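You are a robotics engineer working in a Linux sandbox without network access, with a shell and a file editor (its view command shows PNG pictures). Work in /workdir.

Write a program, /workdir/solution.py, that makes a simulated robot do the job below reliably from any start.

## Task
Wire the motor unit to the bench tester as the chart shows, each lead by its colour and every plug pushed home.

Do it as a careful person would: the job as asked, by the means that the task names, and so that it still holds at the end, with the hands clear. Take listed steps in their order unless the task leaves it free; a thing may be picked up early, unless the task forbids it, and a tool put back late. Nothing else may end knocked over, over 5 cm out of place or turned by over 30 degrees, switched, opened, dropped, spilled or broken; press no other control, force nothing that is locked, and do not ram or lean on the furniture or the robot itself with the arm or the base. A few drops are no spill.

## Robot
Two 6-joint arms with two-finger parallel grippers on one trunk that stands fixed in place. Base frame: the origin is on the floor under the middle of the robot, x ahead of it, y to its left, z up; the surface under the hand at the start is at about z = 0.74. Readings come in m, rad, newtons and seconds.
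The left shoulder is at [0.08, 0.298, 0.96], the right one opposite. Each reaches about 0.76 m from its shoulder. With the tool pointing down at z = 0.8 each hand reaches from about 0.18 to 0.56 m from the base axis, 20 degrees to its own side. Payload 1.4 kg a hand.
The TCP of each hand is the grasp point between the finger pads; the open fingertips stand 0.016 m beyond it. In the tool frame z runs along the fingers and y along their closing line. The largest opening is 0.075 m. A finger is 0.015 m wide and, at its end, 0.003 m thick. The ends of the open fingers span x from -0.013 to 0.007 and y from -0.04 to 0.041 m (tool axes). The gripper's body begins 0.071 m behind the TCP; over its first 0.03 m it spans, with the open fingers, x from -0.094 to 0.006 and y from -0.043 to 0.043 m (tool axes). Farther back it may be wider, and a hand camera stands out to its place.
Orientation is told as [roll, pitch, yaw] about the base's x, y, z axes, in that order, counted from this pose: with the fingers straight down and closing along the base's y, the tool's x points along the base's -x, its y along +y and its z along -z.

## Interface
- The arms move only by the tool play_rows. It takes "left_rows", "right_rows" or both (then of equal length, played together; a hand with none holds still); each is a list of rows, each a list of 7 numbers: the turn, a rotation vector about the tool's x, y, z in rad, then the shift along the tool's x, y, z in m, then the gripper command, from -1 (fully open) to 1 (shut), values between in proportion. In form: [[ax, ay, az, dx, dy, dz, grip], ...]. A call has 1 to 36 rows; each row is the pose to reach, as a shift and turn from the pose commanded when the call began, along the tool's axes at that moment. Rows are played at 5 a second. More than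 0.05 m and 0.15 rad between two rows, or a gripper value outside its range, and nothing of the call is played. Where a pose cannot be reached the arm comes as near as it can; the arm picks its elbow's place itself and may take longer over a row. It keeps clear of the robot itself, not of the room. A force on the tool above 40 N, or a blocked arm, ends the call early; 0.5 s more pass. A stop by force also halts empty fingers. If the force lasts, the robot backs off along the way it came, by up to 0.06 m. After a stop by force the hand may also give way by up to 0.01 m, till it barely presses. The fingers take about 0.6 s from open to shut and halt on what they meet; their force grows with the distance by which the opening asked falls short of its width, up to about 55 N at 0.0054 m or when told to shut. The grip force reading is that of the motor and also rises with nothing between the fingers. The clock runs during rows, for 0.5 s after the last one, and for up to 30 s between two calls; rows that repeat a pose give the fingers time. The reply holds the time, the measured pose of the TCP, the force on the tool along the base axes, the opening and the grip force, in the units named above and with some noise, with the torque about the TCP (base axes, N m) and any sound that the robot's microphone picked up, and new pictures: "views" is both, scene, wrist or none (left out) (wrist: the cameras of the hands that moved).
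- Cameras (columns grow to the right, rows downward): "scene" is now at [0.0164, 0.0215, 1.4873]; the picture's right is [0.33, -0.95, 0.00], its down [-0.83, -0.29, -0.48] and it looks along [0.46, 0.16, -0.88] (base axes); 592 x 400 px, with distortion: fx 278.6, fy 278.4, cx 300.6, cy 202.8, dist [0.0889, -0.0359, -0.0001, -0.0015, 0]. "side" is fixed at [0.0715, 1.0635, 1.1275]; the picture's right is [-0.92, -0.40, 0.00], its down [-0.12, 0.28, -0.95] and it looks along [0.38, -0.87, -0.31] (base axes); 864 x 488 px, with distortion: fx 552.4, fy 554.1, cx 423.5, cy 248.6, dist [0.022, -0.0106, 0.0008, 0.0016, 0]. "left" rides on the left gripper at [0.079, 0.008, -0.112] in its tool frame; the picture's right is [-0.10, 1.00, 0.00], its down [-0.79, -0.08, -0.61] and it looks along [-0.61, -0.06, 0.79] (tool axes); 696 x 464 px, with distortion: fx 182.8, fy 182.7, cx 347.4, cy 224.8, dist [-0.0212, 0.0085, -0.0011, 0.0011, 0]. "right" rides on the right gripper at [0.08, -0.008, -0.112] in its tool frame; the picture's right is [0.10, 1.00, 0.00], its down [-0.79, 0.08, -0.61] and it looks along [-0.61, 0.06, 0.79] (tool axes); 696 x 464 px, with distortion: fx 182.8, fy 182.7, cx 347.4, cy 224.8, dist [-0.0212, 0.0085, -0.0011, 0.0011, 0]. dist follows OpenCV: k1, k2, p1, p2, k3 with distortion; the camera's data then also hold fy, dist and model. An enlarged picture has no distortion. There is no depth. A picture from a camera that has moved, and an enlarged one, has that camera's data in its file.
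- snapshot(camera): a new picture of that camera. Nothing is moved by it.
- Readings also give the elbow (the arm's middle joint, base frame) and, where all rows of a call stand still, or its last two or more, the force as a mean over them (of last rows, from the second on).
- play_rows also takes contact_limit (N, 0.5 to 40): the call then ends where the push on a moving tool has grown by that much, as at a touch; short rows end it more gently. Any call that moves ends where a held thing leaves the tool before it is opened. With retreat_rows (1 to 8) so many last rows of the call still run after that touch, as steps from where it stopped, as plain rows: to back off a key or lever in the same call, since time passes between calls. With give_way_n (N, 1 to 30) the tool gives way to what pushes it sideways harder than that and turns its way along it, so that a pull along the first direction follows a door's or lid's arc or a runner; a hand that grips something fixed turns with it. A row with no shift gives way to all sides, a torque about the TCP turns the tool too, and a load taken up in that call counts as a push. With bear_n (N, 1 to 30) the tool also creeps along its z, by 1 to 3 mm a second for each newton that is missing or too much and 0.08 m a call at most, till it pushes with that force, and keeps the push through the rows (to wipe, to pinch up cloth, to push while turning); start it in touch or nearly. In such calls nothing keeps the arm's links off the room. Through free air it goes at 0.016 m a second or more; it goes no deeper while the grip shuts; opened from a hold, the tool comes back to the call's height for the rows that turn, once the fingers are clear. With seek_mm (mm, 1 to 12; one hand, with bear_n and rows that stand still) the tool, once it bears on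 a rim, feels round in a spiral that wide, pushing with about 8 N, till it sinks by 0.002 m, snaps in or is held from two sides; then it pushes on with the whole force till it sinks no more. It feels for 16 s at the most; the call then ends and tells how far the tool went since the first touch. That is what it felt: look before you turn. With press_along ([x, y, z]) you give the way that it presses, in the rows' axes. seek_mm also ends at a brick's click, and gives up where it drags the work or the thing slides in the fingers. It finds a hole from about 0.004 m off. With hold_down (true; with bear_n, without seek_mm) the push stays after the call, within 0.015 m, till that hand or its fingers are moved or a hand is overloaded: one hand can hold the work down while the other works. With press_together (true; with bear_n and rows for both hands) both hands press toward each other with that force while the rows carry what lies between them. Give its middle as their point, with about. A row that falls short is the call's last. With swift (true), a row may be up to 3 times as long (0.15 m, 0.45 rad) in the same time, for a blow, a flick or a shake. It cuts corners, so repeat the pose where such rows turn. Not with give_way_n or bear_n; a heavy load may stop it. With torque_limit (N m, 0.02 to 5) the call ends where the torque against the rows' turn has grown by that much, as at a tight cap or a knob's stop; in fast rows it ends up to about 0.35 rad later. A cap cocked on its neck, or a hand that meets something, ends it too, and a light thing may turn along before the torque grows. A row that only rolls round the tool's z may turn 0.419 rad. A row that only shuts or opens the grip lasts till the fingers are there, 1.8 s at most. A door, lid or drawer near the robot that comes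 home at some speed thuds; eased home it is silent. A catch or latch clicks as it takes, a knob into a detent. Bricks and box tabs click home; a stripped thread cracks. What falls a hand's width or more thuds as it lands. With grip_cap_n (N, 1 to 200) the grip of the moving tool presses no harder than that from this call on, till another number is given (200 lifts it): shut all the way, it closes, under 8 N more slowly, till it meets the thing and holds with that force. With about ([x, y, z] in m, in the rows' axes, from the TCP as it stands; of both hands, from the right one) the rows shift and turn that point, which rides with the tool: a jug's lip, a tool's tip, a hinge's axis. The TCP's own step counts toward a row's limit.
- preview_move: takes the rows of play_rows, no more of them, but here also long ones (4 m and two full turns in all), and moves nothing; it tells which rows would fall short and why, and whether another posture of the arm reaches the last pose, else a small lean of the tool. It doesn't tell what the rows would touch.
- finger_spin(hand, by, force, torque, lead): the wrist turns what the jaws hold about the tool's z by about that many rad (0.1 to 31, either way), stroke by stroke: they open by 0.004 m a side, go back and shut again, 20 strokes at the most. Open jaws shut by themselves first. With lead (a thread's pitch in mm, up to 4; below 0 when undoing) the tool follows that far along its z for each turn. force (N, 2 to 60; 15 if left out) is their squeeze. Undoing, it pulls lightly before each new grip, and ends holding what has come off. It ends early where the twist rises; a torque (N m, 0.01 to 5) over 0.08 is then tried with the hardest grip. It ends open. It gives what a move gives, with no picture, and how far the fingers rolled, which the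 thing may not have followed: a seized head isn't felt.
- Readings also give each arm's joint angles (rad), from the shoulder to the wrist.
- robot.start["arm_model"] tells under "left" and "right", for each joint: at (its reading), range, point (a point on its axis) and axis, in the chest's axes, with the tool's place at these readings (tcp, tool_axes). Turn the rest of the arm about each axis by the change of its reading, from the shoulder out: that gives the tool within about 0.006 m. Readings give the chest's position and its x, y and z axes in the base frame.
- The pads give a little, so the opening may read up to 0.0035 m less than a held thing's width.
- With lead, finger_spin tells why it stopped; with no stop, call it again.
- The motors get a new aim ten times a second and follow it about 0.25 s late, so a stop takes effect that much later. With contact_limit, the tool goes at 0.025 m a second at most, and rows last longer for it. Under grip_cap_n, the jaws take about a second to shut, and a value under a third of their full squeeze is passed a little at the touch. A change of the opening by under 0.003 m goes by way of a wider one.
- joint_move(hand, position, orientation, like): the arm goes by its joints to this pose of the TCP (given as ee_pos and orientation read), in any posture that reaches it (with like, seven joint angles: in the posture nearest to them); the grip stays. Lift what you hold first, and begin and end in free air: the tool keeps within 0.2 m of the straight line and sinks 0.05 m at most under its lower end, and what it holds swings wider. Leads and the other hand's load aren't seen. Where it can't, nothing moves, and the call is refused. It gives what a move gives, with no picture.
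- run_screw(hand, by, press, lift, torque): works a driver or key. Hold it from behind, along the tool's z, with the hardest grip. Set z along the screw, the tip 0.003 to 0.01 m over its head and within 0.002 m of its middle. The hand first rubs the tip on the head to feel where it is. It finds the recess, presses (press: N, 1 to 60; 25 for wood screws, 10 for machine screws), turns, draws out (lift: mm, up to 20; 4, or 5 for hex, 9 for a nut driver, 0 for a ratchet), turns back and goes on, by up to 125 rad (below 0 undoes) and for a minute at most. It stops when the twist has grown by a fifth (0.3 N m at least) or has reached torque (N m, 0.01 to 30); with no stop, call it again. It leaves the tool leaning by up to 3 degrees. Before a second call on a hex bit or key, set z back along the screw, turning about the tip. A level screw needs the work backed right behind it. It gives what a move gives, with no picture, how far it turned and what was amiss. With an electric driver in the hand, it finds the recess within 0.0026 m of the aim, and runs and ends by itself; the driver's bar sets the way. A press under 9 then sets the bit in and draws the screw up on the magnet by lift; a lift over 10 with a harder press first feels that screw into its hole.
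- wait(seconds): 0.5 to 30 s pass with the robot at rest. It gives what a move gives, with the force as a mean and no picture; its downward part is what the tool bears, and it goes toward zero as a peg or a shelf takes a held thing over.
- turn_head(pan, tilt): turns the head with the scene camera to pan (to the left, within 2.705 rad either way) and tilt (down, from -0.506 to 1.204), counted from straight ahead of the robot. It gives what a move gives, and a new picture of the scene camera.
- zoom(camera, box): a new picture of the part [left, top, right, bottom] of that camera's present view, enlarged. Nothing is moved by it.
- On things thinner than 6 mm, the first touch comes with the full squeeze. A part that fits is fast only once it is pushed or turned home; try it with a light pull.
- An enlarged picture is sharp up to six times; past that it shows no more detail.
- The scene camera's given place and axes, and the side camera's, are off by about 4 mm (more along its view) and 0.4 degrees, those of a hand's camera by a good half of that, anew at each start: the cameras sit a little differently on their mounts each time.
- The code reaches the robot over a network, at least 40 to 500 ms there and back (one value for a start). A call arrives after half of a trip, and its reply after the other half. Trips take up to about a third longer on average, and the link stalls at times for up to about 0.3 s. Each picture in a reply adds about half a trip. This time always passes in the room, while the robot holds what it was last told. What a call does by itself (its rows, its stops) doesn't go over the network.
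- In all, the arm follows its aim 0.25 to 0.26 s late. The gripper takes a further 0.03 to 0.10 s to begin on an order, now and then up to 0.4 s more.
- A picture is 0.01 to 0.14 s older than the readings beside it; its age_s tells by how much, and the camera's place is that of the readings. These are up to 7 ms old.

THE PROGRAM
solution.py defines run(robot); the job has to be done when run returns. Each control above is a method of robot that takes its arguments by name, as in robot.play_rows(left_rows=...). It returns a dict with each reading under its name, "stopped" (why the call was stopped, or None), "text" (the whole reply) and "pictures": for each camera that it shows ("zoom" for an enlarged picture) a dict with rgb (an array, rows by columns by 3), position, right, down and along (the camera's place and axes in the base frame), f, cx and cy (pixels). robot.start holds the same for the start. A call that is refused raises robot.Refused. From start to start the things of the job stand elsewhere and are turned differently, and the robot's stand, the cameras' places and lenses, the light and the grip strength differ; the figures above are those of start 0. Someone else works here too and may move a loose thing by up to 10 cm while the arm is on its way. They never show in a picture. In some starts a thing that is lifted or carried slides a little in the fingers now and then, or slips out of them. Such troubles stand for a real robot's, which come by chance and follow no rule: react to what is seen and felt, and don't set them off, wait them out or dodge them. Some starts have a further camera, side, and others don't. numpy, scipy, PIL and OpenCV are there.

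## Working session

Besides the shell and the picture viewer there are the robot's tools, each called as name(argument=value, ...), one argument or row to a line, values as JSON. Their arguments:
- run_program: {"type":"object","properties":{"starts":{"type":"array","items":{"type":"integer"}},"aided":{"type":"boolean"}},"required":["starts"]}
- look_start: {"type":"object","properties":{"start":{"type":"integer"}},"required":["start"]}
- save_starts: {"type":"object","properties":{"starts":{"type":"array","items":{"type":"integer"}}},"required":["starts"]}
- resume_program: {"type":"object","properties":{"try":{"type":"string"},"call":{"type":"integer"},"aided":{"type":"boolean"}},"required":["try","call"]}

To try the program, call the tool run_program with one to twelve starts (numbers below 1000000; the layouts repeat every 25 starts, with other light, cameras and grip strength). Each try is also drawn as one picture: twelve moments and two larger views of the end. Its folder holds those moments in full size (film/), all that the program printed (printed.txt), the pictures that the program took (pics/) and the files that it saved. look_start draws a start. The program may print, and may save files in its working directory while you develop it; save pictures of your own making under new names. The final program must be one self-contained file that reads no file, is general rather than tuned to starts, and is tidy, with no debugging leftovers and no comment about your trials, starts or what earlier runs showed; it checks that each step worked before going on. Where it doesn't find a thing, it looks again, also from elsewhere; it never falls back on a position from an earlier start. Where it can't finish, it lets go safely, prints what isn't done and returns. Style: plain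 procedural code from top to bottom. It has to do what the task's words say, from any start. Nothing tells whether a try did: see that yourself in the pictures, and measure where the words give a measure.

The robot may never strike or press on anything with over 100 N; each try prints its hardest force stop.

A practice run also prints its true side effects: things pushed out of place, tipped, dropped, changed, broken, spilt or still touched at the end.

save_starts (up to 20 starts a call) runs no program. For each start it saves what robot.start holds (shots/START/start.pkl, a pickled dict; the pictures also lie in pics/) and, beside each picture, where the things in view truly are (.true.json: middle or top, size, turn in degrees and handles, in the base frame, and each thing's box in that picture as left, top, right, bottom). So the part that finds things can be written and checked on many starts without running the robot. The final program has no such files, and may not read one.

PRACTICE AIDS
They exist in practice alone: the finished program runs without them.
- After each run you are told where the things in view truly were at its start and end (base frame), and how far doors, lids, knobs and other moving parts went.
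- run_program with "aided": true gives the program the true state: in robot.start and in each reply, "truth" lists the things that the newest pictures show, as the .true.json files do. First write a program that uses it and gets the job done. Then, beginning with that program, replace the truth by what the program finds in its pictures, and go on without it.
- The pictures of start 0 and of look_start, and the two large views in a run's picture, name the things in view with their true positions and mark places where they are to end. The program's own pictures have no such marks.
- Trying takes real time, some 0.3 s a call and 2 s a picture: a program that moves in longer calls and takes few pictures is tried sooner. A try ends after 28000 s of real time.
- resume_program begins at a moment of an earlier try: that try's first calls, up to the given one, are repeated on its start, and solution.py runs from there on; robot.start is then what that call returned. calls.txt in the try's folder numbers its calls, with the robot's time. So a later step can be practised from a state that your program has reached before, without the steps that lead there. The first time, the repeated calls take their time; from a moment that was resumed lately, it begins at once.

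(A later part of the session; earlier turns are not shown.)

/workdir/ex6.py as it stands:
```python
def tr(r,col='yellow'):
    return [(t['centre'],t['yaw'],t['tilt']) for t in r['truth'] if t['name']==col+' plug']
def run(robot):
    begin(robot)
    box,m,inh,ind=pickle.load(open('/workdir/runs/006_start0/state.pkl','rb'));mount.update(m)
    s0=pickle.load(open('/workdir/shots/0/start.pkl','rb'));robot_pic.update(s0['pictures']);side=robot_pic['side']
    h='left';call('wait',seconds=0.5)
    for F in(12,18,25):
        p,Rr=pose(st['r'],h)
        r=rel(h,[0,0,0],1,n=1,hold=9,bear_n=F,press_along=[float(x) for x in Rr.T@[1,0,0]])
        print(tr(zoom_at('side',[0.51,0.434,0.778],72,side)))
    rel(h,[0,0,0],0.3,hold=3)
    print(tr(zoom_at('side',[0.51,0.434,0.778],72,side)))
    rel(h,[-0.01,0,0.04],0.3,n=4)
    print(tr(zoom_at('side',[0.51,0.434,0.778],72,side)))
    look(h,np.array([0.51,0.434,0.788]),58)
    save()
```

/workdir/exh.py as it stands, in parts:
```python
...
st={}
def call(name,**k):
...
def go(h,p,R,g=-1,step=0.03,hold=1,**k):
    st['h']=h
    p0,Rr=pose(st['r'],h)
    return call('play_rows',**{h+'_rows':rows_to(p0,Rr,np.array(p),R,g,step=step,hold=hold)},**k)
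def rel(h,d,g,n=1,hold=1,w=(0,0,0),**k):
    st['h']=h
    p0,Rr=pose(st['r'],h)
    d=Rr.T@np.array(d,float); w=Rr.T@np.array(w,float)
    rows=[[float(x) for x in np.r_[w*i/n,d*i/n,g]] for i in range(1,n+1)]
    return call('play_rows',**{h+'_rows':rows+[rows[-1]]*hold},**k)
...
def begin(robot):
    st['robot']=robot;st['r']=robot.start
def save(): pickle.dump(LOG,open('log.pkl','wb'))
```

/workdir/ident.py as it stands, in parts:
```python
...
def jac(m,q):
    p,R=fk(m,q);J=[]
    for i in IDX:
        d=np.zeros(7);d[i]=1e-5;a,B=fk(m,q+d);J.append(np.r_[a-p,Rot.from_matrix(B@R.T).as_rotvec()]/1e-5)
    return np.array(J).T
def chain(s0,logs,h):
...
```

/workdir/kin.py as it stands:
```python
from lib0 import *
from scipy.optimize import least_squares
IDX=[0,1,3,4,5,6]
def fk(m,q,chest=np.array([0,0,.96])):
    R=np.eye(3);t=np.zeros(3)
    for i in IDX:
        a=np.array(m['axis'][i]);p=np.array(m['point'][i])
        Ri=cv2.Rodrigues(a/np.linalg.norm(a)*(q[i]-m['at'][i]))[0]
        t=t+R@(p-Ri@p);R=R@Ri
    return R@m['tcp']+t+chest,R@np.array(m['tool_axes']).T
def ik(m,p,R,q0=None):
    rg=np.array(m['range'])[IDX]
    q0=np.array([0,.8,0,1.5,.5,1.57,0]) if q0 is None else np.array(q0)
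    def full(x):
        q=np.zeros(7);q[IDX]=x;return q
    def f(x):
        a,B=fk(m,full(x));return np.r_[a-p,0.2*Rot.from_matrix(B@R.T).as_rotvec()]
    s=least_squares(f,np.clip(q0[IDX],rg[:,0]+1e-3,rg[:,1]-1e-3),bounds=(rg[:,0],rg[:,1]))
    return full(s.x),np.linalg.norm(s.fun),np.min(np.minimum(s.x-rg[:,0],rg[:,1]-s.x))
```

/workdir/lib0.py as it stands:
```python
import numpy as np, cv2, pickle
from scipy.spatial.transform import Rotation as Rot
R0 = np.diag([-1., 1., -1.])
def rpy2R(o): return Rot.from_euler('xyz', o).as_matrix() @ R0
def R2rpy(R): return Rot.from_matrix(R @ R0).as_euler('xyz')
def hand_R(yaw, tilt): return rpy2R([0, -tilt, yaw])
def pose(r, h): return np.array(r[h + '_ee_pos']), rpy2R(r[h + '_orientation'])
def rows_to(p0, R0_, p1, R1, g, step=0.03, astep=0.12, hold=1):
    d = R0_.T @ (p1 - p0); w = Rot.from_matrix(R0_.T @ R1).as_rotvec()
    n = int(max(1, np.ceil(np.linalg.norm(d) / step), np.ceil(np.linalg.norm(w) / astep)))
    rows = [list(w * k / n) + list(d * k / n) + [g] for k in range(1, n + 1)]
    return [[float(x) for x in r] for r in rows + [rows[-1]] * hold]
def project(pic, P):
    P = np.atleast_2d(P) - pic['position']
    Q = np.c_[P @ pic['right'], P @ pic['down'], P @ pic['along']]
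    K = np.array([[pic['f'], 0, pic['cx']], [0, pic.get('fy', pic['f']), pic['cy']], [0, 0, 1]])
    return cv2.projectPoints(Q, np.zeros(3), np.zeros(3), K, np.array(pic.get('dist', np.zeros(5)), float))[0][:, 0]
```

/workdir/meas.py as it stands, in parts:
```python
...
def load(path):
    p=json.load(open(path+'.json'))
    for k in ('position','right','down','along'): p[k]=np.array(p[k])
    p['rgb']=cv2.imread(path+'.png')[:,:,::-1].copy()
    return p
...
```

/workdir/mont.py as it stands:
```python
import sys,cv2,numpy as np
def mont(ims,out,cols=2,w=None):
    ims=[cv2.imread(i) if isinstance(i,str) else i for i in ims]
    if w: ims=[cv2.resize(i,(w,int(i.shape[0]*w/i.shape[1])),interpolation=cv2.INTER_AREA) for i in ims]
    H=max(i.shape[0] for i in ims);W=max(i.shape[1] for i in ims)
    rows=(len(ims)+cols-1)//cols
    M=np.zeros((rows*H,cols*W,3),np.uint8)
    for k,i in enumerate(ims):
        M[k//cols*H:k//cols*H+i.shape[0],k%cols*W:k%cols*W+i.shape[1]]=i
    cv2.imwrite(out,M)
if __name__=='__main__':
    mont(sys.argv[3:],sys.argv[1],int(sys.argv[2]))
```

View /workdir/tmp/m.png

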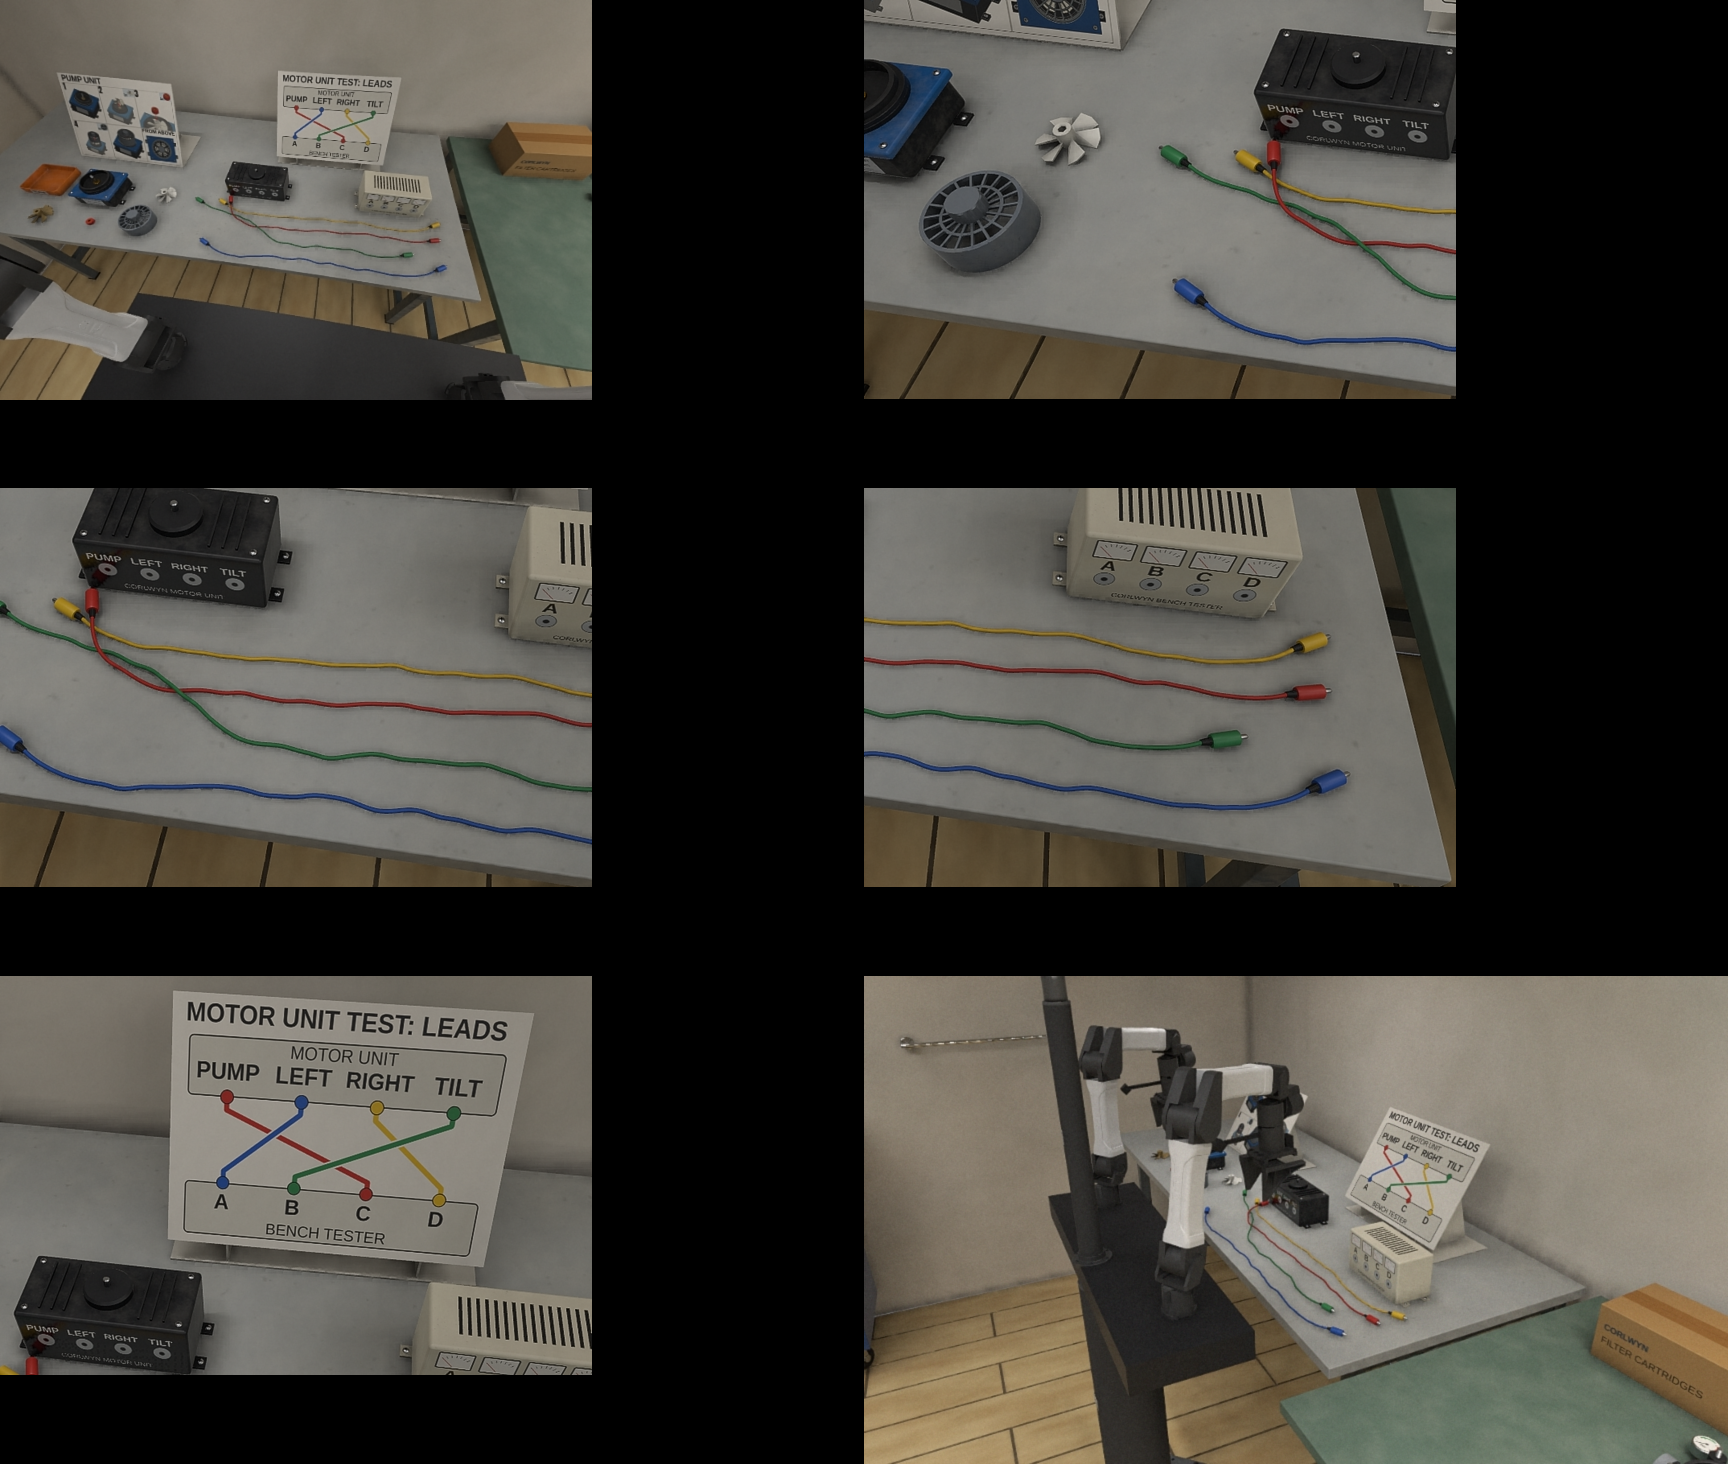

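```bash
cd /workdir && python3 mont.py tmp/m.png 2 runs/006_start0/pics/011_zoom.png runs/006_start0/pics/017_zoom.png runs/006_start0/pics/021_zoom.png runs/006_start0/pics/022_zoom.png; cat runs/006_start0/calls.txt | cut -c1-200; tail -30 runs/006_start0/printed.txt | cut -c1-220
```

```text
1 3.2 s play_rows
2 3.7 s zoom
3 7.2 s play_rows
4 9.0 s play_rows
5 9.5 s zoom
6 11.9 s play_rows
7 12.4 s zoom
8 14.5 s play_rows
9 15.0 s zoom
10 15.8 s zoom
11 18.1 s play_rows
12 18.5 s zoom
13 20.7 s play_rows
14 21.2 s zoom
15 22.1 s zoom
16 25.7 s play_rows
17 27.8 s play_rows
18 28.3 s zoom
19 29.7 s zoom
20 30.6 s zoom
1 play_rows {} stop None | [0.2196, 0.6023, 1.0012] [0.004, -0.01, 0.796] [-2.5, -4.4, -1.9] [0.02, -0.01, -0.01] 0.075 0.1
2 zoom {'camera': 'scene', 'box': [174, 108, 274, 175]} 5.99 times; it has an f, cx and cy of its own
3 play_rows {} stop None | [0.465, 0.5622, 0.8656] [-0.003, -0.735, 1.08] [-0.9, 0.5, 2.0] [-0.05, 0.01, -0.04] 0.0314 0.0
4 play_rows {} stop None | [0.4707, 0.5755, 0.7989] [-0.003, -0.754, 1.091] [-4.3, -1.9, 2.1] [-0.03, -0.03, -0.04] 0.0314 0.1
5 zoom {'camera': 'left', 'box': [288, 127, 404, 204]} 5.92 times; it has an f, cx and cy of its own
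plug [0.4813 0.5999 0.7559] [61.5438  2.5585] 0.75 rel [ 0.0265  0.0021 -0.043 ]
6 play_rows {} stop None | [0.4747, 0.5912, 0.7759] [0.007, -0.75, 1.084] [-3.7, -2.9, 2.6] [-0.02, 0.05, 0.04] 0.0314 0.0
7 zoom {'camera': 'left', 'box': [287, 158, 403, 235]} 5.94 times; it has an f, cx and cy of its own
plug [0.4805 0.6023 0.7555] [61.4007  2.1983] 0.75 rel [ 0.0126  0.0001 -0.0204]
8 play_rows {} stop None | [0.4757, 0.5951, 0.7649] [0.0, -0.757, 1.085] [-0.3, -1.6, 1.7] [-0.04, 0.01, 0.04] 0.0314 0.0
9 zoom {'camera': 'left', 'box': [288, 169, 404, 247]} 5.87 times; it has an f, cx and cy of its own
plug [0.4791 0.6008 0.756 ] [61.5496  1.5865] 0.6583333333333333 rel [ 0.0067 -0.0003 -0.0089]
10 zoom {'camera': 'side', 'box': [196, 343, 340, 424]} 6.02 times; it has an f, cx and cy of its own
11 play_rows {} stop None | [0.4768, 0.5958, 0.7652] [-0.01, -0.754, 1.089] [-3.2, -1.7, 1.0] [0.0, -0.04, 0.03] 0.0126 55.2
12 zoom {'camera': 'left', 'box': [290, 168, 406, 246]} 5.87 times; it has an f, cx and cy of its own
plug [0.4826 0.6011 0.7561] [60.2794  2.429 ] 0.48333333333333334 rel [ 0.0074 -0.0026 -0.0091]
13 play_rows {} stop None | [0.4757, 0.5951, 0.7909] [-0.007, -0.75, 1.086] [2.3, 0.9, -3.1] [0.04, -0.02, 0.08] 0.0126 54.7
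14 zoom {'camera': 'left', 'box': [289, 174, 405, 252]} 5.87 times; it has an f, cx and cy of its own
plug [0.4841 0.6032 0.7805] [60.8282  4.6666] 0.48333333333333334 rel [ 0.0111 -0.0036 -0.0104]
15 zoom {'camera': 'side', 'box': [194, 321, 338, 402]} 6.02 times; it has an f, cx and cy of its own
16 play_rows {'views': 'both'} stop None | [0.4503, 0.4345, 0.7982] [0.005, -0.752, -0.002] [2.8, 1.5, -2.0] [0.01, 0.02, 0.06] 0.0126 54.7
17 play_rows {} stop None | [0.4657, 0.4381, 0.7865] [0.005, -0.747, -0.005] [-4.4, -1.5, 1.9] [-0.03, -0.09, -0.01] 0.0126 54.8
18 zoom {'camera': 'left', 'box': [227, 131, 459, 285]} 2.95 times; it has an f, cx and cy of its own
plug [0.471  0.4353 0.779 ] [-1.2801  0.5196] 0.5083333333333333 rel [ 0.0053 -0.0028 -0.0075]
face 127 [0.5143 0.4613 0.7918] [ 0.769  -2.0509 -0.9012]
19 zoom {'camera': 'left', 'box': [285, 169, 401, 247]} 5.87 times; it has an f, cx and cy of its own
plug [0.472  0.4353 0.7787] [-1.0042  1.0505] 0.5666666666666667 rel [ 0.0063 -0.0028 -0.0078]
20 zoom {'camera': 'side', 'box': [245, 275, 389, 356]} 6.01 times; it has an f, cx and cy of its own
```

View /workdir/tmp/m.png

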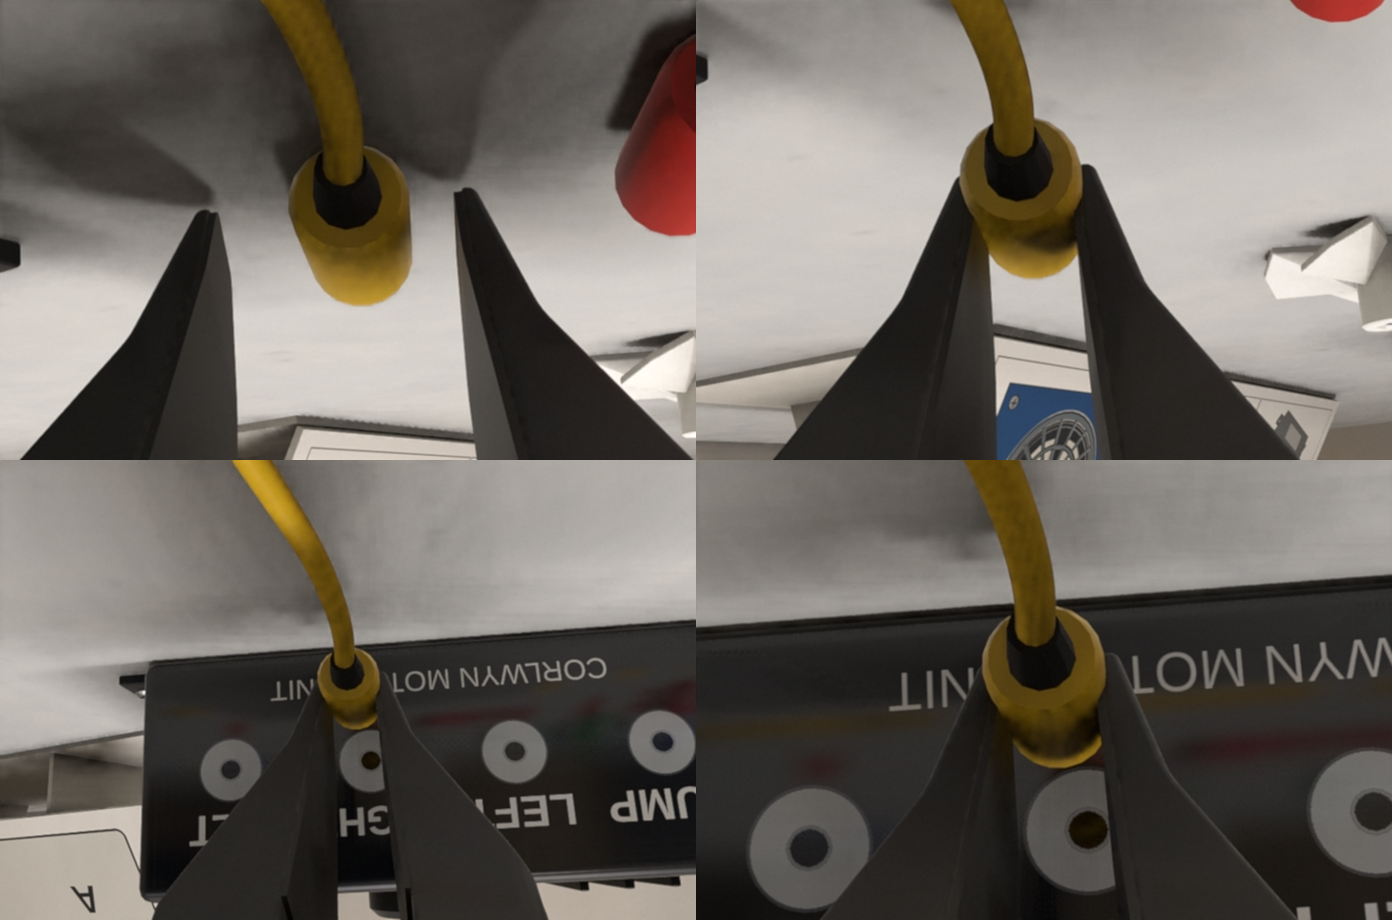

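```bash
cd /workdir && cat > ex8.py <<'EOF'
def run(robot):
    begin(robot)
    h='left';st['h']=h
    call('wait',seconds=0.5)
    p,Rr=pose(st['r'],h)
    go(h,p+[-0.03,0,0.01],Rr,1,step=0.01,hold=2)
    for ax,s in((2,0.002),(1,0.001),(0,0.002)):
        for sg in (1,-1,1):
            for i in range(4):
                d=np.zeros(3);d[ax]=s*sg
                rel(h,d,1,n=1,hold=1)
            call('wait',seconds=1)
            call('wait',seconds=4)
    save()
EOF
cat lib0.py exh.py ex8.py > solution.py
```

```text
(no output)
```

resume_program(
  try="006_start0",
  call=20,
)

```text
start 0: the program ran to its end; ended at 149 s after 56 calls; force stops 0; side effects: test yellow lead a is still touched; picture: runs/010_start0/film.png
truly, at the start (base frame, m): red lead middle [0.404, 0.22, 0.743]; red plug middle [0.433, 0.593, 0.747], turned -28.0 degrees; red plug middle [0.433, -0.153, 0.747], turned -152.0 degrees; blue lead middle [0.304, 0.255, 0.743]; blue plug middle [0.341, 0.627, 0.747], turned -29.0 degrees; blue plug middle [0.325, -0.119, 0.747], turned -152.0 degrees; yellow lead middle [0.45, 0.22, 0.743]; yellow plug middle [0.479, 0.593, 0.747], turned -28.0 degrees; yellow plug middle [0.479, -0.153, 0.747], turned -152.0 degrees; green lead middle [0.324, 0.19, 0.743]; green plug middle [0.372, 0.562, 0.747], turned -31.0 degrees; green plug middle [0.336, -0.184, 0.747], turned -155.0 degrees
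truly, at the end (base frame, m): red lead middle [0.403, 0.22, 0.743]; red plug middle [0.433, 0.593, 0.747], turned -28.0 degrees; red plug middle [0.433, -0.153, 0.747], turned -152.0 degrees; blue lead middle [0.304, 0.255, 0.743]; blue plug middle [0.341, 0.627, 0.747], turned -29.0 degrees; blue plug middle [0.325, -0.119, 0.747], turned -152.0 degrees; yellow lead middle [0.428, 0.176, 0.75]; yellow plug middle [0.451, 0.437, 0.789], turned -90.0 degrees; yellow plug middle [0.478, -0.157, 0.747], turned -140.0 degrees; green lead middle [0.324, 0.19, 0.743]; green plug middle [0.372, 0.562, 0.747], turned -31.0 degrees; green plug middle [0.336, -0.184, 0.747], turned -155.0 degrees; new impeller middle [0.48, 0.79, 0.752], turned -80.0 degrees; outlet guard middle [0.355, 0.82, 0.77], turned -90.0 degrees; wiring chart middle [0.77, 0.146, 0.891], turned -71.0 degrees
.002] [-0.4, -1.4, 0.2] [-0.02, -0.02, 0.07] 0.0126 55.0
38 wait {'seconds': 4} stop None | [0.4357, 0.442, 0.8058] [0.005, -0.747, -0.002] [-0.8, -0.8, 0.5] [0.01, -0.01, 0.01] 0.0126 54.9
39 play_rows {} stop None | [0.4373, 0.4421, 0.8053] [0.005, -0.747, -0.003] [-2.7, -2.2, 0.1] [0.02, 0.01, 0.06] 0.0126 55.2
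40 play_rows {} stop None | [0.4401, 0.4418, 0.8051] [0.007, -0.747, -0.007] [-3.7, -1.7, 1.0] [0.01, -0.01, 0.04] 0.0126 54.6
41 play_rows {} stop None | [0.4425, 0.4424, 0.8058] [0.008, -0.751, -0.009] [-2.5, -1.0, 0.9] [0.01, -0.01, 0.02] 0.0126 54.9
42 play_rows {} stop None | [0.4443, 0.4425, 0.8057] [0.009, -0.752, -0.01] [-2.9, -1.3, 1.6] [0.06, -0.02, 0.01] 0.0126 54.5
43 wait {'seconds': 1} stop None | [0.4444, 0.4425, 0.8057] [0.009, -0.752, -0.01] [-2.7, -0.5, 0.7] [0.06, -0.04, -0.02] 0.0126 55.2
44 wait {'seconds': 4} stop None | [0.4445, 0.4425, 0.8057] [0.009, -0.752, -0.01] [-2.4, -1.1, 0.4] [0.04, -0.06, 0.01] 0.0126 55.2
45 play_rows {} stop None | [0.4423, 0.4421, 0.8049] [0.007, -0.748, -0.007] [3.5, 1.6, -2.1] [0.02, -0.02, -0.01] 0.0126 54.6
46 play_rows {} stop None | [0.4401, 0.442, 0.804] [0.003, -0.743, -0.005] [2.9, 1.4, -2.1] [-0.01, -0.02, 0.01] 0.0126 54.8
47 play_rows {} stop None | [0.4376, 0.4405, 0.8035] [0.002, -0.74, -0.003] [3.3, 1.7, -2.2] [-0.01, -0.01, -0.03] 0.0126 54.9
48 play_rows {} stop None | [0.4353, 0.4409, 0.8038] [0.002, -0.74, -0.001] [3.0, 1.5, -2.0] [-0.04, 0.06, 0.04] 0.0126 54.4
49 wait {'seconds': 1} stop None | [0.4353, 0.4409, 0.8038] [0.002, -0.74, -0.001] [2.1, 1.1, -1.4] [-0.03, 0.05, 0.06] 0.0126 55.0
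50 wait {'seconds': 4} stop None | [0.4352, 0.4409, 0.8039] [0.002, -0.74, -0.001] [2.1, -0.1, -1.6] [0.0, 0.05, 0.05] 0.0126 55.4
51 play_rows {} stop None | [0.4371, 0.4414, 0.805] [0.003, -0.744, -0.003] [-2.2, -1.1, 0.3] [-0.02, 0.0, 0.02] 0.0126 54.5
52 play_rows {} stop None | [0.4403, 0.442, 0.8068] [0.009, -0.75, -0.009] [-3.4, -0.7, 0.4] [-0.01, -0.04, -0.02] 0.0126 55.3
53 play_rows {} stop None | [0.4418, 0.442, 0.8065] [0.009, -0.75, -0.009] [-3.6, -0.6, 1.0] [0.0, 0.02, -0.01] 0.0126 55.1
54 play_rows {} stop None | [0.4437, 0.442, 0.8061] [0.009, -0.751, -0.012] [-3.8, -1.2, 1.4] [0.04, -0.05, -0.02] 0.0126 55.1
55 wait {'seconds': 1} stop None | [0.4438, 0.442, 0.8062] [0.009, -0.751, -0.012] [-3.0, -1.1, 0.2] [0.01, -0.05, -0.02] 0.0126 55.2
56 wait {'seconds': 4} stop None | [0.444, 0.442, 0.8062] [0.009, -0.751, -0.012] [-2.8, -0.7, 1.0] [0.01, -0.03, -0.01] 0.0126 55.1
```

```bash
cd /workdir && cat > t7.py <<'EOF'
from ident import *
import sys
s0=pickle.load(open('shots/0/start.pkl','rb'))
L6=pickle.load(open('runs/006_start0/log.pkl','rb'))
L=pickle.load(open('runs/010_start0/log.pkl','rb'))
o=chain(s0,L6+L,'left')
n0=len(o)-len(L)
P0=None
for i in range(n0,len(o)):
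    q,dq,tau,e,fe=o[i]; name,k,r=L[i-n0]; p,R=pose(r,'left')
    if P0 is None or i==n0+1:P0=p
    print(name[:4],'cmd',np.round((p+e-P0)*1000,1),'pos',np.round((p-P0)*1000,1),'dq',np.round((q-o[i-1][0])*1000).astype(int),'| off',np.round(dq*1000).astype(int),'| F',np.array(r['left_force']))
print(np.round(jac(s0['arm_model']['left'],np.array(L[-1][2]['left_joint angles'])),3))
EOF
python3 t7.py; python3 -c "
import pickle
L=pickle.load(open('/workdir/runs/010_start0/log.pkl','rb'));print(L[-1][2]['left_joint angles'],L[-1][2]['left_ee_pos'],L[-1][2]['left_orientation']);print(L[-1][2]['text'])"
```

```text
wait cmd [-0.5 -0.3  0.2] pos [0. 0. 0.] dq [ 0  0 -3  1  0  0] | off [-1 -1 -2  8 -4 -1] | F [-2.2 -0.6  1.4]
play cmd [0.5 0.4 0. ] pos [0. 0. 0.] dq [ -34 -110  115    6  -16  -25] | off [ -5   3  -4   4 -12  -8] | F [ 3.6  0.7 -2.6]
play cmd [0.4 0.4 2. ] pos [-0.1  0.9  0.7] dq [-1 -2  0  1 -1 -2] | off [-1 -3 -3  7 -9 -4] | F [ 1.5  0.2 -3. ]
play cmd [0.4 0.4 4. ] pos [-0.2  0.6  2.8] dq [ 0 -7  0  9  0  2] | off [-2 -2 -4  7 -9 -5] | F [ 0.3 -0.4 -3.6]
play cmd [0.4 0.4 6. ] pos [-0.1  0.2  5.3] dq [ 1 -9 -2  9  0  0] | off [-3  0 -6  9 -9 -6] | F [-0.2 -0.5 -4.1]
play cmd [0.4 0.4 8. ] pos [-0.3 -0.1  7.5] dq [ 0 -8 -1 10  0  0] | off [-3  2 -6  6 -9 -4] | F [-0.5 -0.1 -3.6]
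wait cmd [0.4 0.4 8. ] pos [-0.1  0.   7.7] dq [0 0 0 0 0 0] | off [-3  2 -5  5 -9 -4] | F [ 0.8  0.1 -3.4]
wait cmd [0.4 0.4 8. ] pos [0.1 0.1 8. ] dq [ 0  0 -2  0  0  0] | off [ -4   3  -6   7 -11  -5] | F [ 0.6  0.1 -3.4]
play cmd [0.4 0.4 6. ] pos [ 0.  -0.2  7.4] dq [ 0  1  2 -1  0  0] | off [-4  7 -2 -4 -9 -5] | F [-1.5 -0.3  2.1]
play cmd [0.4 0.4 4. ] pos [-0.7 -0.6  5.6] dq [ 2  6  1 -2  0  0] | off [ -5   9  -2 -11 -10  -6] | F [-0.5  0.2  1.4]
play cmd [0.5 0.4 2. ] pos [-0.9 -0.6  2.6] dq [ -2   8   4 -14   0   0] | off [ -4   7  -3  -6 -10  -5] | F [0.3 0.6 2. ]
play cmd [0.5 0.4 0. ] pos [-0.7 -0.8  0.7] dq [ 2  7  0 -7  0  0] | off [ -5   7  -3  -7 -10  -5] | F [-0.8  0.3  2.5]
wait cmd [0.5 0.4 0. ] pos [-0.8 -0.9  0.6] dq [0 0 0 0 0 0] | off [ -5   7  -4  -6 -11  -6] | F [-0.5  0.   2.3]
wait cmd [0.5 0.4 0. ] pos [-1.  -1.   0.3] dq [0 0 2 0 0 0] | off [ -5   6  -5  -4 -11  -6] | F [-0.9 -0.6  1.7]
play cmd [0.5 0.4 2. ] pos [-1.  -0.1  1. ] dq [-2 -2 -2  0  0  0] | off [-3  1 -4  0 -9 -4] | F [ 0.4 -0.2 -1.6]
play cmd [0.4 0.4 4. ] pos [-0.2  0.   2.5] dq [ 0 -3  0  3  0  0] | off [-3 -2 -5  9 -9 -4] | F [ 0.5 -0.1 -3.3]
play cmd [0.4 0.4 6. ] pos [-0.5  0.3  5.1] dq [-1 -9 -2  9  0 -2] | off [ -3   1  -8  11 -10  -5] | F [ 0.5  0.2 -2.9]
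play cmd [0.4 0.4 8. ] pos [0.5 1.  7.6] dq [ 0 -5 -5  9  0  0] | off [ -2  -1  -3   7 -10  -5] | F [-1.2 -0.5 -1.1]
wait cmd [0.4 0.4 8. ] pos [0.6 1.  7.8] dq [ 0  0 -2  0  0  0] | off [-2  0 -4 10 -9 -5] | F [-0.5 -1.2 -2.2]
wait cmd [0.4 0.4 8. ] pos [0.8 1.1 7.9] dq [ 0  0  0  0 -2  0] | off [-2  0 -3  9 -9 -5] | F [ 0.3 -0.1 -0.4]
play cmd [0.4 1.4 8. ] pos [1.  2.1 7.8] dq [-4  0 -2  2  0 -1] | off [-2 -1 -2  9 -9 -5] | F [-1.6 -2.9 -0.6]
play cmd [0.5 2.4 8. ] pos [0.8 2.6 8.2] dq [ 0  0 -3  7 -2 -2] | off [ -4   1  -2   5 -12  -7] | F [-1.1 -1.2 -1.3]
play cmd [0.5 3.4 8. ] pos [0.3 3.3 8.5] dq [-3  0  0  1  0  0] | off [ -4   4  -4   5 -12  -7] | F [-0.8 -0.6 -2.7]
play cmd [0.5 4.4 8. ] pos [-0.2  4.4  8.6] dq [-4  0  0  2 -3 -4] | off [ -3   5  -6   5 -11  -6] | F [-1.1 -0.7 -2. ]
wait cmd [0.5 4.4 8. ] pos [-0.1  4.4  8.7] dq [ 0  0 -2  0  0  0] | off [ -3   5  -6   4 -11  -6] | F [ 0.7 -1.3 -2.4]
wait cmd [0.5 4.4 8. ] pos [0.1 4.6 8.9] dq [ 0 -2  0  0  0  0] | off [ -3   5  -4   3 -11  -6] | F [-0.3 -0.7 -1.2]
play cmd [0.5 3.4 8. ] pos [-0.2  4.3  8.7] dq [0 0 2 0 0 0] | off [ -1   5  -4   3 -10  -4] | F [ 2.1  0.7 -0.7]
play cmd [0.5 2.4 8. ] pos [0.6 2.1 8.6] dq [ 7  2  0 -2  1  0] | off [-4  3  0 -3 -7 -2] | F [ 1.3  1.5 -0.6]
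play cmd [0.5 1.4 8. ] pos [-0.7  0.   7.2] dq [ 4 -2  5  0  0  2] | off [-5  2 -5  0 -8 -2] | F [ 2.4  1.5 -1. ]
play cmd [0.5 0.4 8. ] pos [-0.8 -0.1  7.2] dq [0 0 0 0 0 0] | off [-2  1 -3 -1 -6  0] | F [ 1.6  1.2 -1.5]
wait cmd [0.5 0.4 8. ] pos [-0.8 -0.1  7.2] dq [0 0 0 0 0 0] | off [-2  1 -3 -2 -5  2] | F [ 2.4  0.1 -1.3]
wait cmd [0.5 0.4 8. ] pos [-0.8 -0.2  7.2] dq [0 0 0 0 0 0] | off [-2  1 -3 -2 -5  2] | F [ 0.7  1.8 -1.7]
play cmd [0.5 1.4 8. ] pos [-0.8  0.4  7.6] dq [-2 -1  0  0  0  0] | off [-3  3 -5 -1 -6 -1] | F [-0.2  0.1 -1.1]
play cmd [0.5 2.4 8. ] pos [0.4 1.5 8.4] dq [-2  0 -3  0  0 -2] | off [-5  3 -2 -1 -8 -3] | F [ 0.7 -0.2  0.2]
play cmd [0.5 3.4 8. ] pos [0.2 3.1 8.4] dq [-3  1 -2  0 -1  0] | off [-4  4 -4  4 -9 -4] | F [-3.4 -1.6  0.6]
play cmd [0.5 4.4 8. ] pos [0.  4.1 8.2] dq [-2  2  0  0  0  0] | off [ -4   3  -3   1 -10  -5] | F [ 0.6 -1.  -0.4]
wait cmd [0.5 4.4 8. ] pos [0.  4.2 8.2] dq [0 0 0 0 0 0] | off [ -4   3  -3   2 -10  -6] | F [-0.4 -1.4  0.2]
wait cmd [0.5 4.4 8. ] pos [0.  4.3 8.2] dq [0 0 0 0 0 0] | off [-3  3 -5  5 -9 -6] | F [-0.8 -0.8  0.5]
play cmd [2.5 4.4 8. ] pos [1.6 4.4 7.7] dq [ 2  7 -7  0  0  0] | off [-2  2 -7  7 -8 -4] | F [-2.7 -2.2  0.1]
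play cmd [4.5 4.4 8. ] pos [4.4 4.1 7.5] dq [ 1  7 -9  0  0  0] | off [-4  0 -4  7 -8 -3] | F [-3.7 -1.7  1. ]
play cmd [6.5 4.4 8. ] pos [6.8 4.7 8.2] dq [ 2  3 -9  0  0  0] | off [-2  1 -5 10 -5 -1] | F [-2.5 -1.   0.9]
play cmd [8.5 4.4 8. ] pos [8.6 4.8 8.1] dq [ 2  6 -7  2  1  2] | off [-1  1 -6 12 -5  0] | F [-2.9 -1.3  1.6]
wait cmd [8.5 4.4 8. ] pos [8.7 4.8 8.1] dq [0 0 0 0 0 0] | off [-1  1 -6 12 -5  0] | F [-2.7 -0.5  0.7]
wait cmd [8.5 4.4 8. ] pos [8.8 4.8 8.1] dq [0 0 0 0 0 0] | off [-1  1 -6 12 -5  0] | F [-2.4 -1.1  0.4]
play cmd [6.5 4.4 8. ] pos [6.6 4.4 7.3] dq [-2 -4  6  2 -1 -2] | off [-3 -1 -4  9 -7 -2] | F [ 3.5  1.6 -2.1]
play cmd [4.5 4.4 8. ] pos [4.4 4.3 6.4] dq [-2  0  5  0  0  0] | off [-3 -5  0  2 -6 -2] | F [ 2.9  1.4 -2.1]
play cmd [2.5 4.4 8. ] pos [1.9 2.8 5.9] dq [ 2 -7 10  0  0  0] | off [ -7  -4  -2   2 -10  -6] | F [ 3.3  1.7 -2.2]
play cmd [0.5 4.4 8. ] pos [-0.4  3.2  6.2] dq [-5 -5  7  0  0  0] | off [ -6  -2  -3   1 -11  -7] | F [ 3.   1.5 -2. ]
wait cmd [0.5 4.4 8. ] pos [-0.4  3.2  6.2] dq [ 0 -2  2  0  0  0] | off [ -6  -2  -3   1 -11  -7] | F [ 2.1  1.1 -1.4]
wait cmd [0.5 4.4 8. ] pos [-0.5  3.2  6.3] dq [0 0 0 0 0 0] | off [ -5  -2  -3   1 -11  -6] | F [ 2.1 -0.1 -1.6]
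play cmd [2.5 4.4 8. ] pos [1.4 3.7 7.4] dq [ 2  2 -5  0  0  0] | off [-3  2 -5  3 -8 -4] | F [-2.2 -1.1  0.3]
play cmd [4.5 4.4 8. ] pos [4.6 4.3 9.2] dq [ 1  2 -9  0  0  0] | off [-3  5 -5  5 -8 -2] | F [-3.4 -0.7  0.4]
play cmd [6.5 4.4 8. ] pos [6.1 4.3 8.9] dq [ 2  3 -7  0  0  0] | off [-3  6 -7  7 -7 -1] | F [-3.6 -0.6  1. ]
play cmd [8.5 4.3 8. ] pos [8.  4.3 8.5] dq [ 2  7 -7  0  0  0] | off [-2  4 -8  9 -4  2] | F [-3.8 -1.2  1.4]
wait cmd [8.5 4.3 8. ] pos [8.1 4.3 8.6] dq [0 0 0 0 0 0] | off [-2  5 -7  9 -4  2] | F [-3.  -1.1  0.2]
wait cmd [8.5 4.3 8. ] pos [8.3 4.3 8.6] dq [2 2 0 0 0 0] | off [-2  4 -7  9 -5  1] | F [-2.8 -0.7  1. ]
[[ 0.141 -0.14  -0.361 -0.189 -0.049 -0.   ]
 [-0.384 -0.065 -0.168 -0.088  0.157 -0.044]
 [ 0.    -0.388 -0.287 -0.122 -0.026 -0.   ]
 [-0.    -0.422 -0.422 -0.422  0.692 -0.682]
 [-0.     0.906  0.906  0.906  0.323  0.001]
 [-1.     0.     0.     0.     0.645  0.731]]
[-0.436, 0.391, 0.0, 2.274, -0.225, 1.278, -0.339] [0.444, 0.442, 0.8062] [0.009, -0.751, -0.012]
time: 148.4
left_ee_pos: [0.444, 0.442, 0.8062]
left_orientation: [0.009, -0.751, -0.012]
left_force: [-2.8, -0.7, 1.0]
left_mean force: [-2.63, -0.63, 1.01]
left_torque: [0.01, -0.03, -0.01]
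left_grip_width: 0.0126
left_grip_force: 55.1
left_joint angles: [-0.436, 0.391, 0.0, 2.274, -0.225, 1.278, -0.339]
left_elbow: [0.169, 0.351, 1.2039]
right_ee_pos: [0.3974, -0.3012, 0.8847]
right_orientation: [-0.003, 0.005, 0.003]
right_force: [-1.1, -0.1, 0.7]
right_mean force: [0.01, 0.09, -0.05]
right_torque: [-0.03, -0.03, 0.04]
right_grip_width: 0.075
right_grip_force: 0.0
right_joint angles: [0.0, 0.473, 0.0, 1.62, 1.054, 1.574, -0.005]
right_elbow: [0.1999, -0.2996, 1.195]
chest position: [0.0001, 0.0001, 0.96]
chest axes: [[1.0, 0.0, 0.0], [0.0, 1.0, 0.0], [0.0, 0.0, 1.0]]
head pan, tilt: [0.332, 1.065]
```

```bash
cd /workdir && cat ex6.py | sed -n 8,60p; cut -c1-230 runs/008_start0/printed.txt | grep -v zoom | head -70; python3 ident.py | tail -7
```

```text
    for F in(12,18,25):
        p,Rr=pose(st['r'],h)
        r=rel(h,[0,0,0],1,n=1,hold=9,bear_n=F,press_along=[float(x) for x in Rr.T@[1,0,0]])
        print(tr(zoom_at('side',[0.51,0.434,0.778],72,side)))
    rel(h,[0,0,0],0.3,hold=3)
    print(tr(zoom_at('side',[0.51,0.434,0.778],72,side)))
    rel(h,[-0.01,0,0.04],0.3,n=4)
    print(tr(zoom_at('side',[0.51,0.434,0.778],72,side)))
    look(h,np.array([0.51,0.434,0.788]),58)
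    save()
1 wait {'seconds': 0.5} stop None | [0.4932, 0.4393, 0.798] [-0.007, -0.728, 0.002] [-11.5, -0.5, 13.1] [-0.09, -0.06, -0.04] 0.0126 54.9
2 play_rows {'bear_n': 12, 'press_along': [-0.7465051573646073, 0.0026576486547179065, 0.6653743209139278]} stop None | [0.4967, 0.439, 0.7972] [-0.012, -0.71, 0.007] [-18.3, -2.3, 18.7] [-0.01, -0.31, -0.12] 0.0126 54.6
     ['heard: snap']
[([0.502, 0.436, 0.782], -89.0, 90), ([0.478, -0.157, 0.747], -140.0, 90)]
4 play_rows {'bear_n': 18, 'press_along': [-0.7583432962004143, 0.0008221870480998521, 0.6518548681388743]} stop None | [0.4977, 0.4386, 0.7958] [-0.019, -0.684, 0.012] [-22.5, -1.5, 25.7] [-0.03, -0.24, -0.14] 0.0126 55.0
[([0.502, 0.436, 0.782], -90.0, 91), ([0.478, -0.157, 0.747], -140.0, 90)]
6 play_rows {'bear_n': 25, 'press_along': [-0.7749955297621985, 6.934403292861019e-06, 0.6319667149466994]} stop stopped in row 4 (left hand): the force on the tool passed its limit at 41 N (the readings are from after the stop); 
     ['stops so far: 1, the hardest at 41 N', 'stopped in row 4 (left hand): the force on the tool passed its limit at 41 N (the readings are from after the stop); the commanded pose is now the measured one']
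[([0.501, 0.436, 0.781], -91.0, 93), ([0.478, -0.157, 0.747], -140.0, 90)]
8 play_rows {} stop None | [0.4969, 0.4395, 0.7955] [-0.021, -0.651, 0.014] [-1.0, -0.1, 3.6] [0.06, 0.08, 0.0] 0.0266 0.1
     ['stops so far: 1, the hardest at 41 N']
[([0.501, 0.436, 0.781], -91.0, 92), ([0.478, -0.157, 0.747], -140.0, 90)]
10 play_rows {} stop None | [0.4884, 0.4396, 0.8345] [-0.024, -0.656, 0.021] [1.2, 0.0, -2.1] [0.03, -0.01, 0.07] 0.0266 0.0
     ['stops so far: 1, the hardest at 41 N']
[([0.501, 0.436, 0.781], -91.0, 92), ([0.478, -0.157, 0.747], -140.0, 90)]
[  2   5 -12  10   4   2] | dq [  2  15  -5 -31  -1   1] | tau [ 1.64  4.05 -0.44 -0.81 -0.1  -0.01] [ 5.9  1.3 -1.3] [-0.1  0.   0.2]
0 [100.1621   0.5715] 0.3673536375679252
1 [268.4838  -0.3675] 0.9322724000492837
2 [-4.0179 -0.6544] -0.014521742555607004
3 [17.5025 -0.3988] 0.5718426893600649
4 [13.3495  0.0513] 0.2507867726911416
5 [ 4.1556 -0.0214] 0.1927531455117379
```

```bash
cd /workdir && cut -c1-200 runs/007_start0/printed.txt | grep -v zoom | head -50; cat > t8.py <<'EOF'
from ident import *
s0=pickle.load(open('shots/0/start.pkl','rb'))
L=sum([pickle.load(open(f'runs/{n}_start0/log.pkl','rb')) for n in('006','007')],[])
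o=chain(s0,L,'left')
for i,(q,dq,tau,e,fe) in list(enumerate(o))[9:]:
    print('dq',np.round(dq*1000).astype(int),'| tau',np.round(tau,2),np.round(e*1000,1))
print(s0['arm_model']['left']['range'])
EOF
python3 t8.py
```

```text
1 wait {'seconds': 0.5} stop None | [0.4666, 0.4383, 0.7873] [0.005, -0.75, -0.007] [-2.2, -0.6, 1.4] [-0.01, 0.0, 0.01] 0.0126 54.9
   tip [-18.4864  -2.2389 -10.6704] dir [-0.1227 -0.5551] 131 [[0.473, 0.434, 0.77]]
3 play_rows {} stop None | [0.4757, 0.4383, 0.7967] [0.003, -0.747, -0.01] [-0.1, 0.4, -3.8] [0.02, -0.07, -0.03] 0.0126 54.6
   tip [-9.9864 -2.38   -1.8623] dir [-0.3846 -0.8295] 137 [[0.482, 0.434, 0.779]]
5 play_rows {} stop None | [0.4836, 0.4414, 0.8024] [0.009, -0.754, -0.014] [-3.8, -0.7, 1.2] [0.02, -0.08, -0.05] 0.0126 54.5
   tip [-1.6291  1.0572  4.7629] dir [-0.376  -0.3928] 151 [[0.49, 0.437, 0.785]]
7 play_rows {} stop None | [0.4811, 0.4397, 0.7968] [0.003, -0.745, -0.01] [-0.4, 0.4, 1.9] [-0.03, 0.05, -0.03] 0.0126 55.3
   tip [-4.251  -0.6357 -1.0812] dir [-0.3334 -0.8277] 139 [[0.487, 0.435, 0.78]]
10 play_rows {} stop None | [0.4853, 0.4415, 0.7984] [0.007, -0.752, -0.012] [-3.2, -1.1, 0.8] [0.03, -0.04, -0.02] 0.0126 55.2
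   tip [0.202  0.5304 0.5886] dir [-0.3536 -0.4541] 142 [[0.492, 0.437, 0.781]]
12 play_rows {} stop None | [0.4874, 0.4403, 0.7988] [0.003, -0.752, -0.01] [-6.7, -1.3, 4.4] [-0.01, -0.12, -0.02] 0.0126 54.4
   tip [ 2.1431 -0.0885  1.4672] dir [-0.3235 -0.4221] 140 [[0.494, 0.436, 0.782]]
14 play_rows {} stop None | [0.4887, 0.4402, 0.7984] [-0.001, -0.745, -0.007] [-9.9, -1.3, 9.1] [0.0, -0.21, -0.03] 0.0126 55.1
   tip [ 3.3173 -0.0877  1.5906] dir [-0.3255 -0.8239] 143 [[0.495, 0.436, 0.782]]
16 play_rows {} stop None | [0.4906, 0.4396, 0.798] [-0.002, -0.74, -0.004] [-11.7, -0.7, 10.2] [-0.03, -0.23, -0.08] 0.0126 55.5
   tip [ 5.0126 -0.1665  0.9385] dir [-0.1567 -1.1246] 146 [[0.497, 0.436, 0.782]]
18 play_rows {} stop None | [0.4914, 0.4398, 0.7981] [-0.007, -0.731, 0.0] [-13.1, -2.0, 13.0] [-0.03, -0.27, -0.03] 0.0126 55.3
   tip [ 5.4242 -0.0132  1.2954] dir [-0.0937 -1.6409] 144 [[0.497, 0.436, 0.782]]
20 play_rows {} stop None | [0.4931, 0.4396, 0.7979] [-0.009, -0.727, 0.002] [-12.5, -0.1, 13.6] [-0.07, -0.06, -0.06] 0.0126 55.1
   tip [7.1572 0.0355 0.9095] dir [-0.0969 -1.8946] 141 [[0.499, 0.436, 0.782]]
dq [-1 -1 -2  8 -4 -1] | tau [ 0.07  0.18 -0.52 -0.3   0.03 -0.04] [-0.5 -0.3  0.2]
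dq [-4 -2 -7 11 -3  0] | tau [ 0.15 -1.5  -1.01 -0.38 -0.13  0.05] [0.6 1.6 1.9]
dq [-4  4 -3  8 -4  0] | tau [ 0.19 -0.01 -1.03 -0.55  0.01  0.02] [-1.4  0.8 -1.7]
dq [-5  4  0 -5 -4  0] | tau [ 0.19  0.71  0.41  0.13 -0.01  0.02] [-0.1  1.5 -0.9]
dq [-1  5  1  0 -2  2] | tau [-0.04 -0.16 -1.04 -0.55  0.06 -0.01] [-1.3 -0.4 -2.4]
dq [-2  9 -3  0  0  0] | tau [ 0.36  0.92 -1.19 -0.73  0.08 -0.05] [-0.4  0.8 -2.7]
dq [-1 10 -3 -9  1  1] | tau [ 0.8   2.55 -0.87 -0.71  0.08 -0.04] [ 1.3  0.8 -2.2]
dq [ -2  11  -4 -13  -3  -1] | tau [ 1.25  2.8  -1.1  -0.89 -0.02  0.01] [ 2.4  1.4 -1.7]
dq [  1  14  -3 -28  -1   1] | tau [ 0.93  3.77 -0.92 -0.92  0.18 -0.09] [ 4.6  1.2 -1.7]
dq [  2  15  -5 -31  -1   1] | tau [ 1.64  4.05 -0.44 -0.81 -0.1  -0.01] [ 5.9  1.3 -1.3]
[[-2.58309, 3.01942], [-1.53589, 2.05949], [0.0, 0.0], [0.03491, 3.05433], [-1.53589, 1.53589], [0.03491, 3.10669], [-2.05949, 2.05949]]
```

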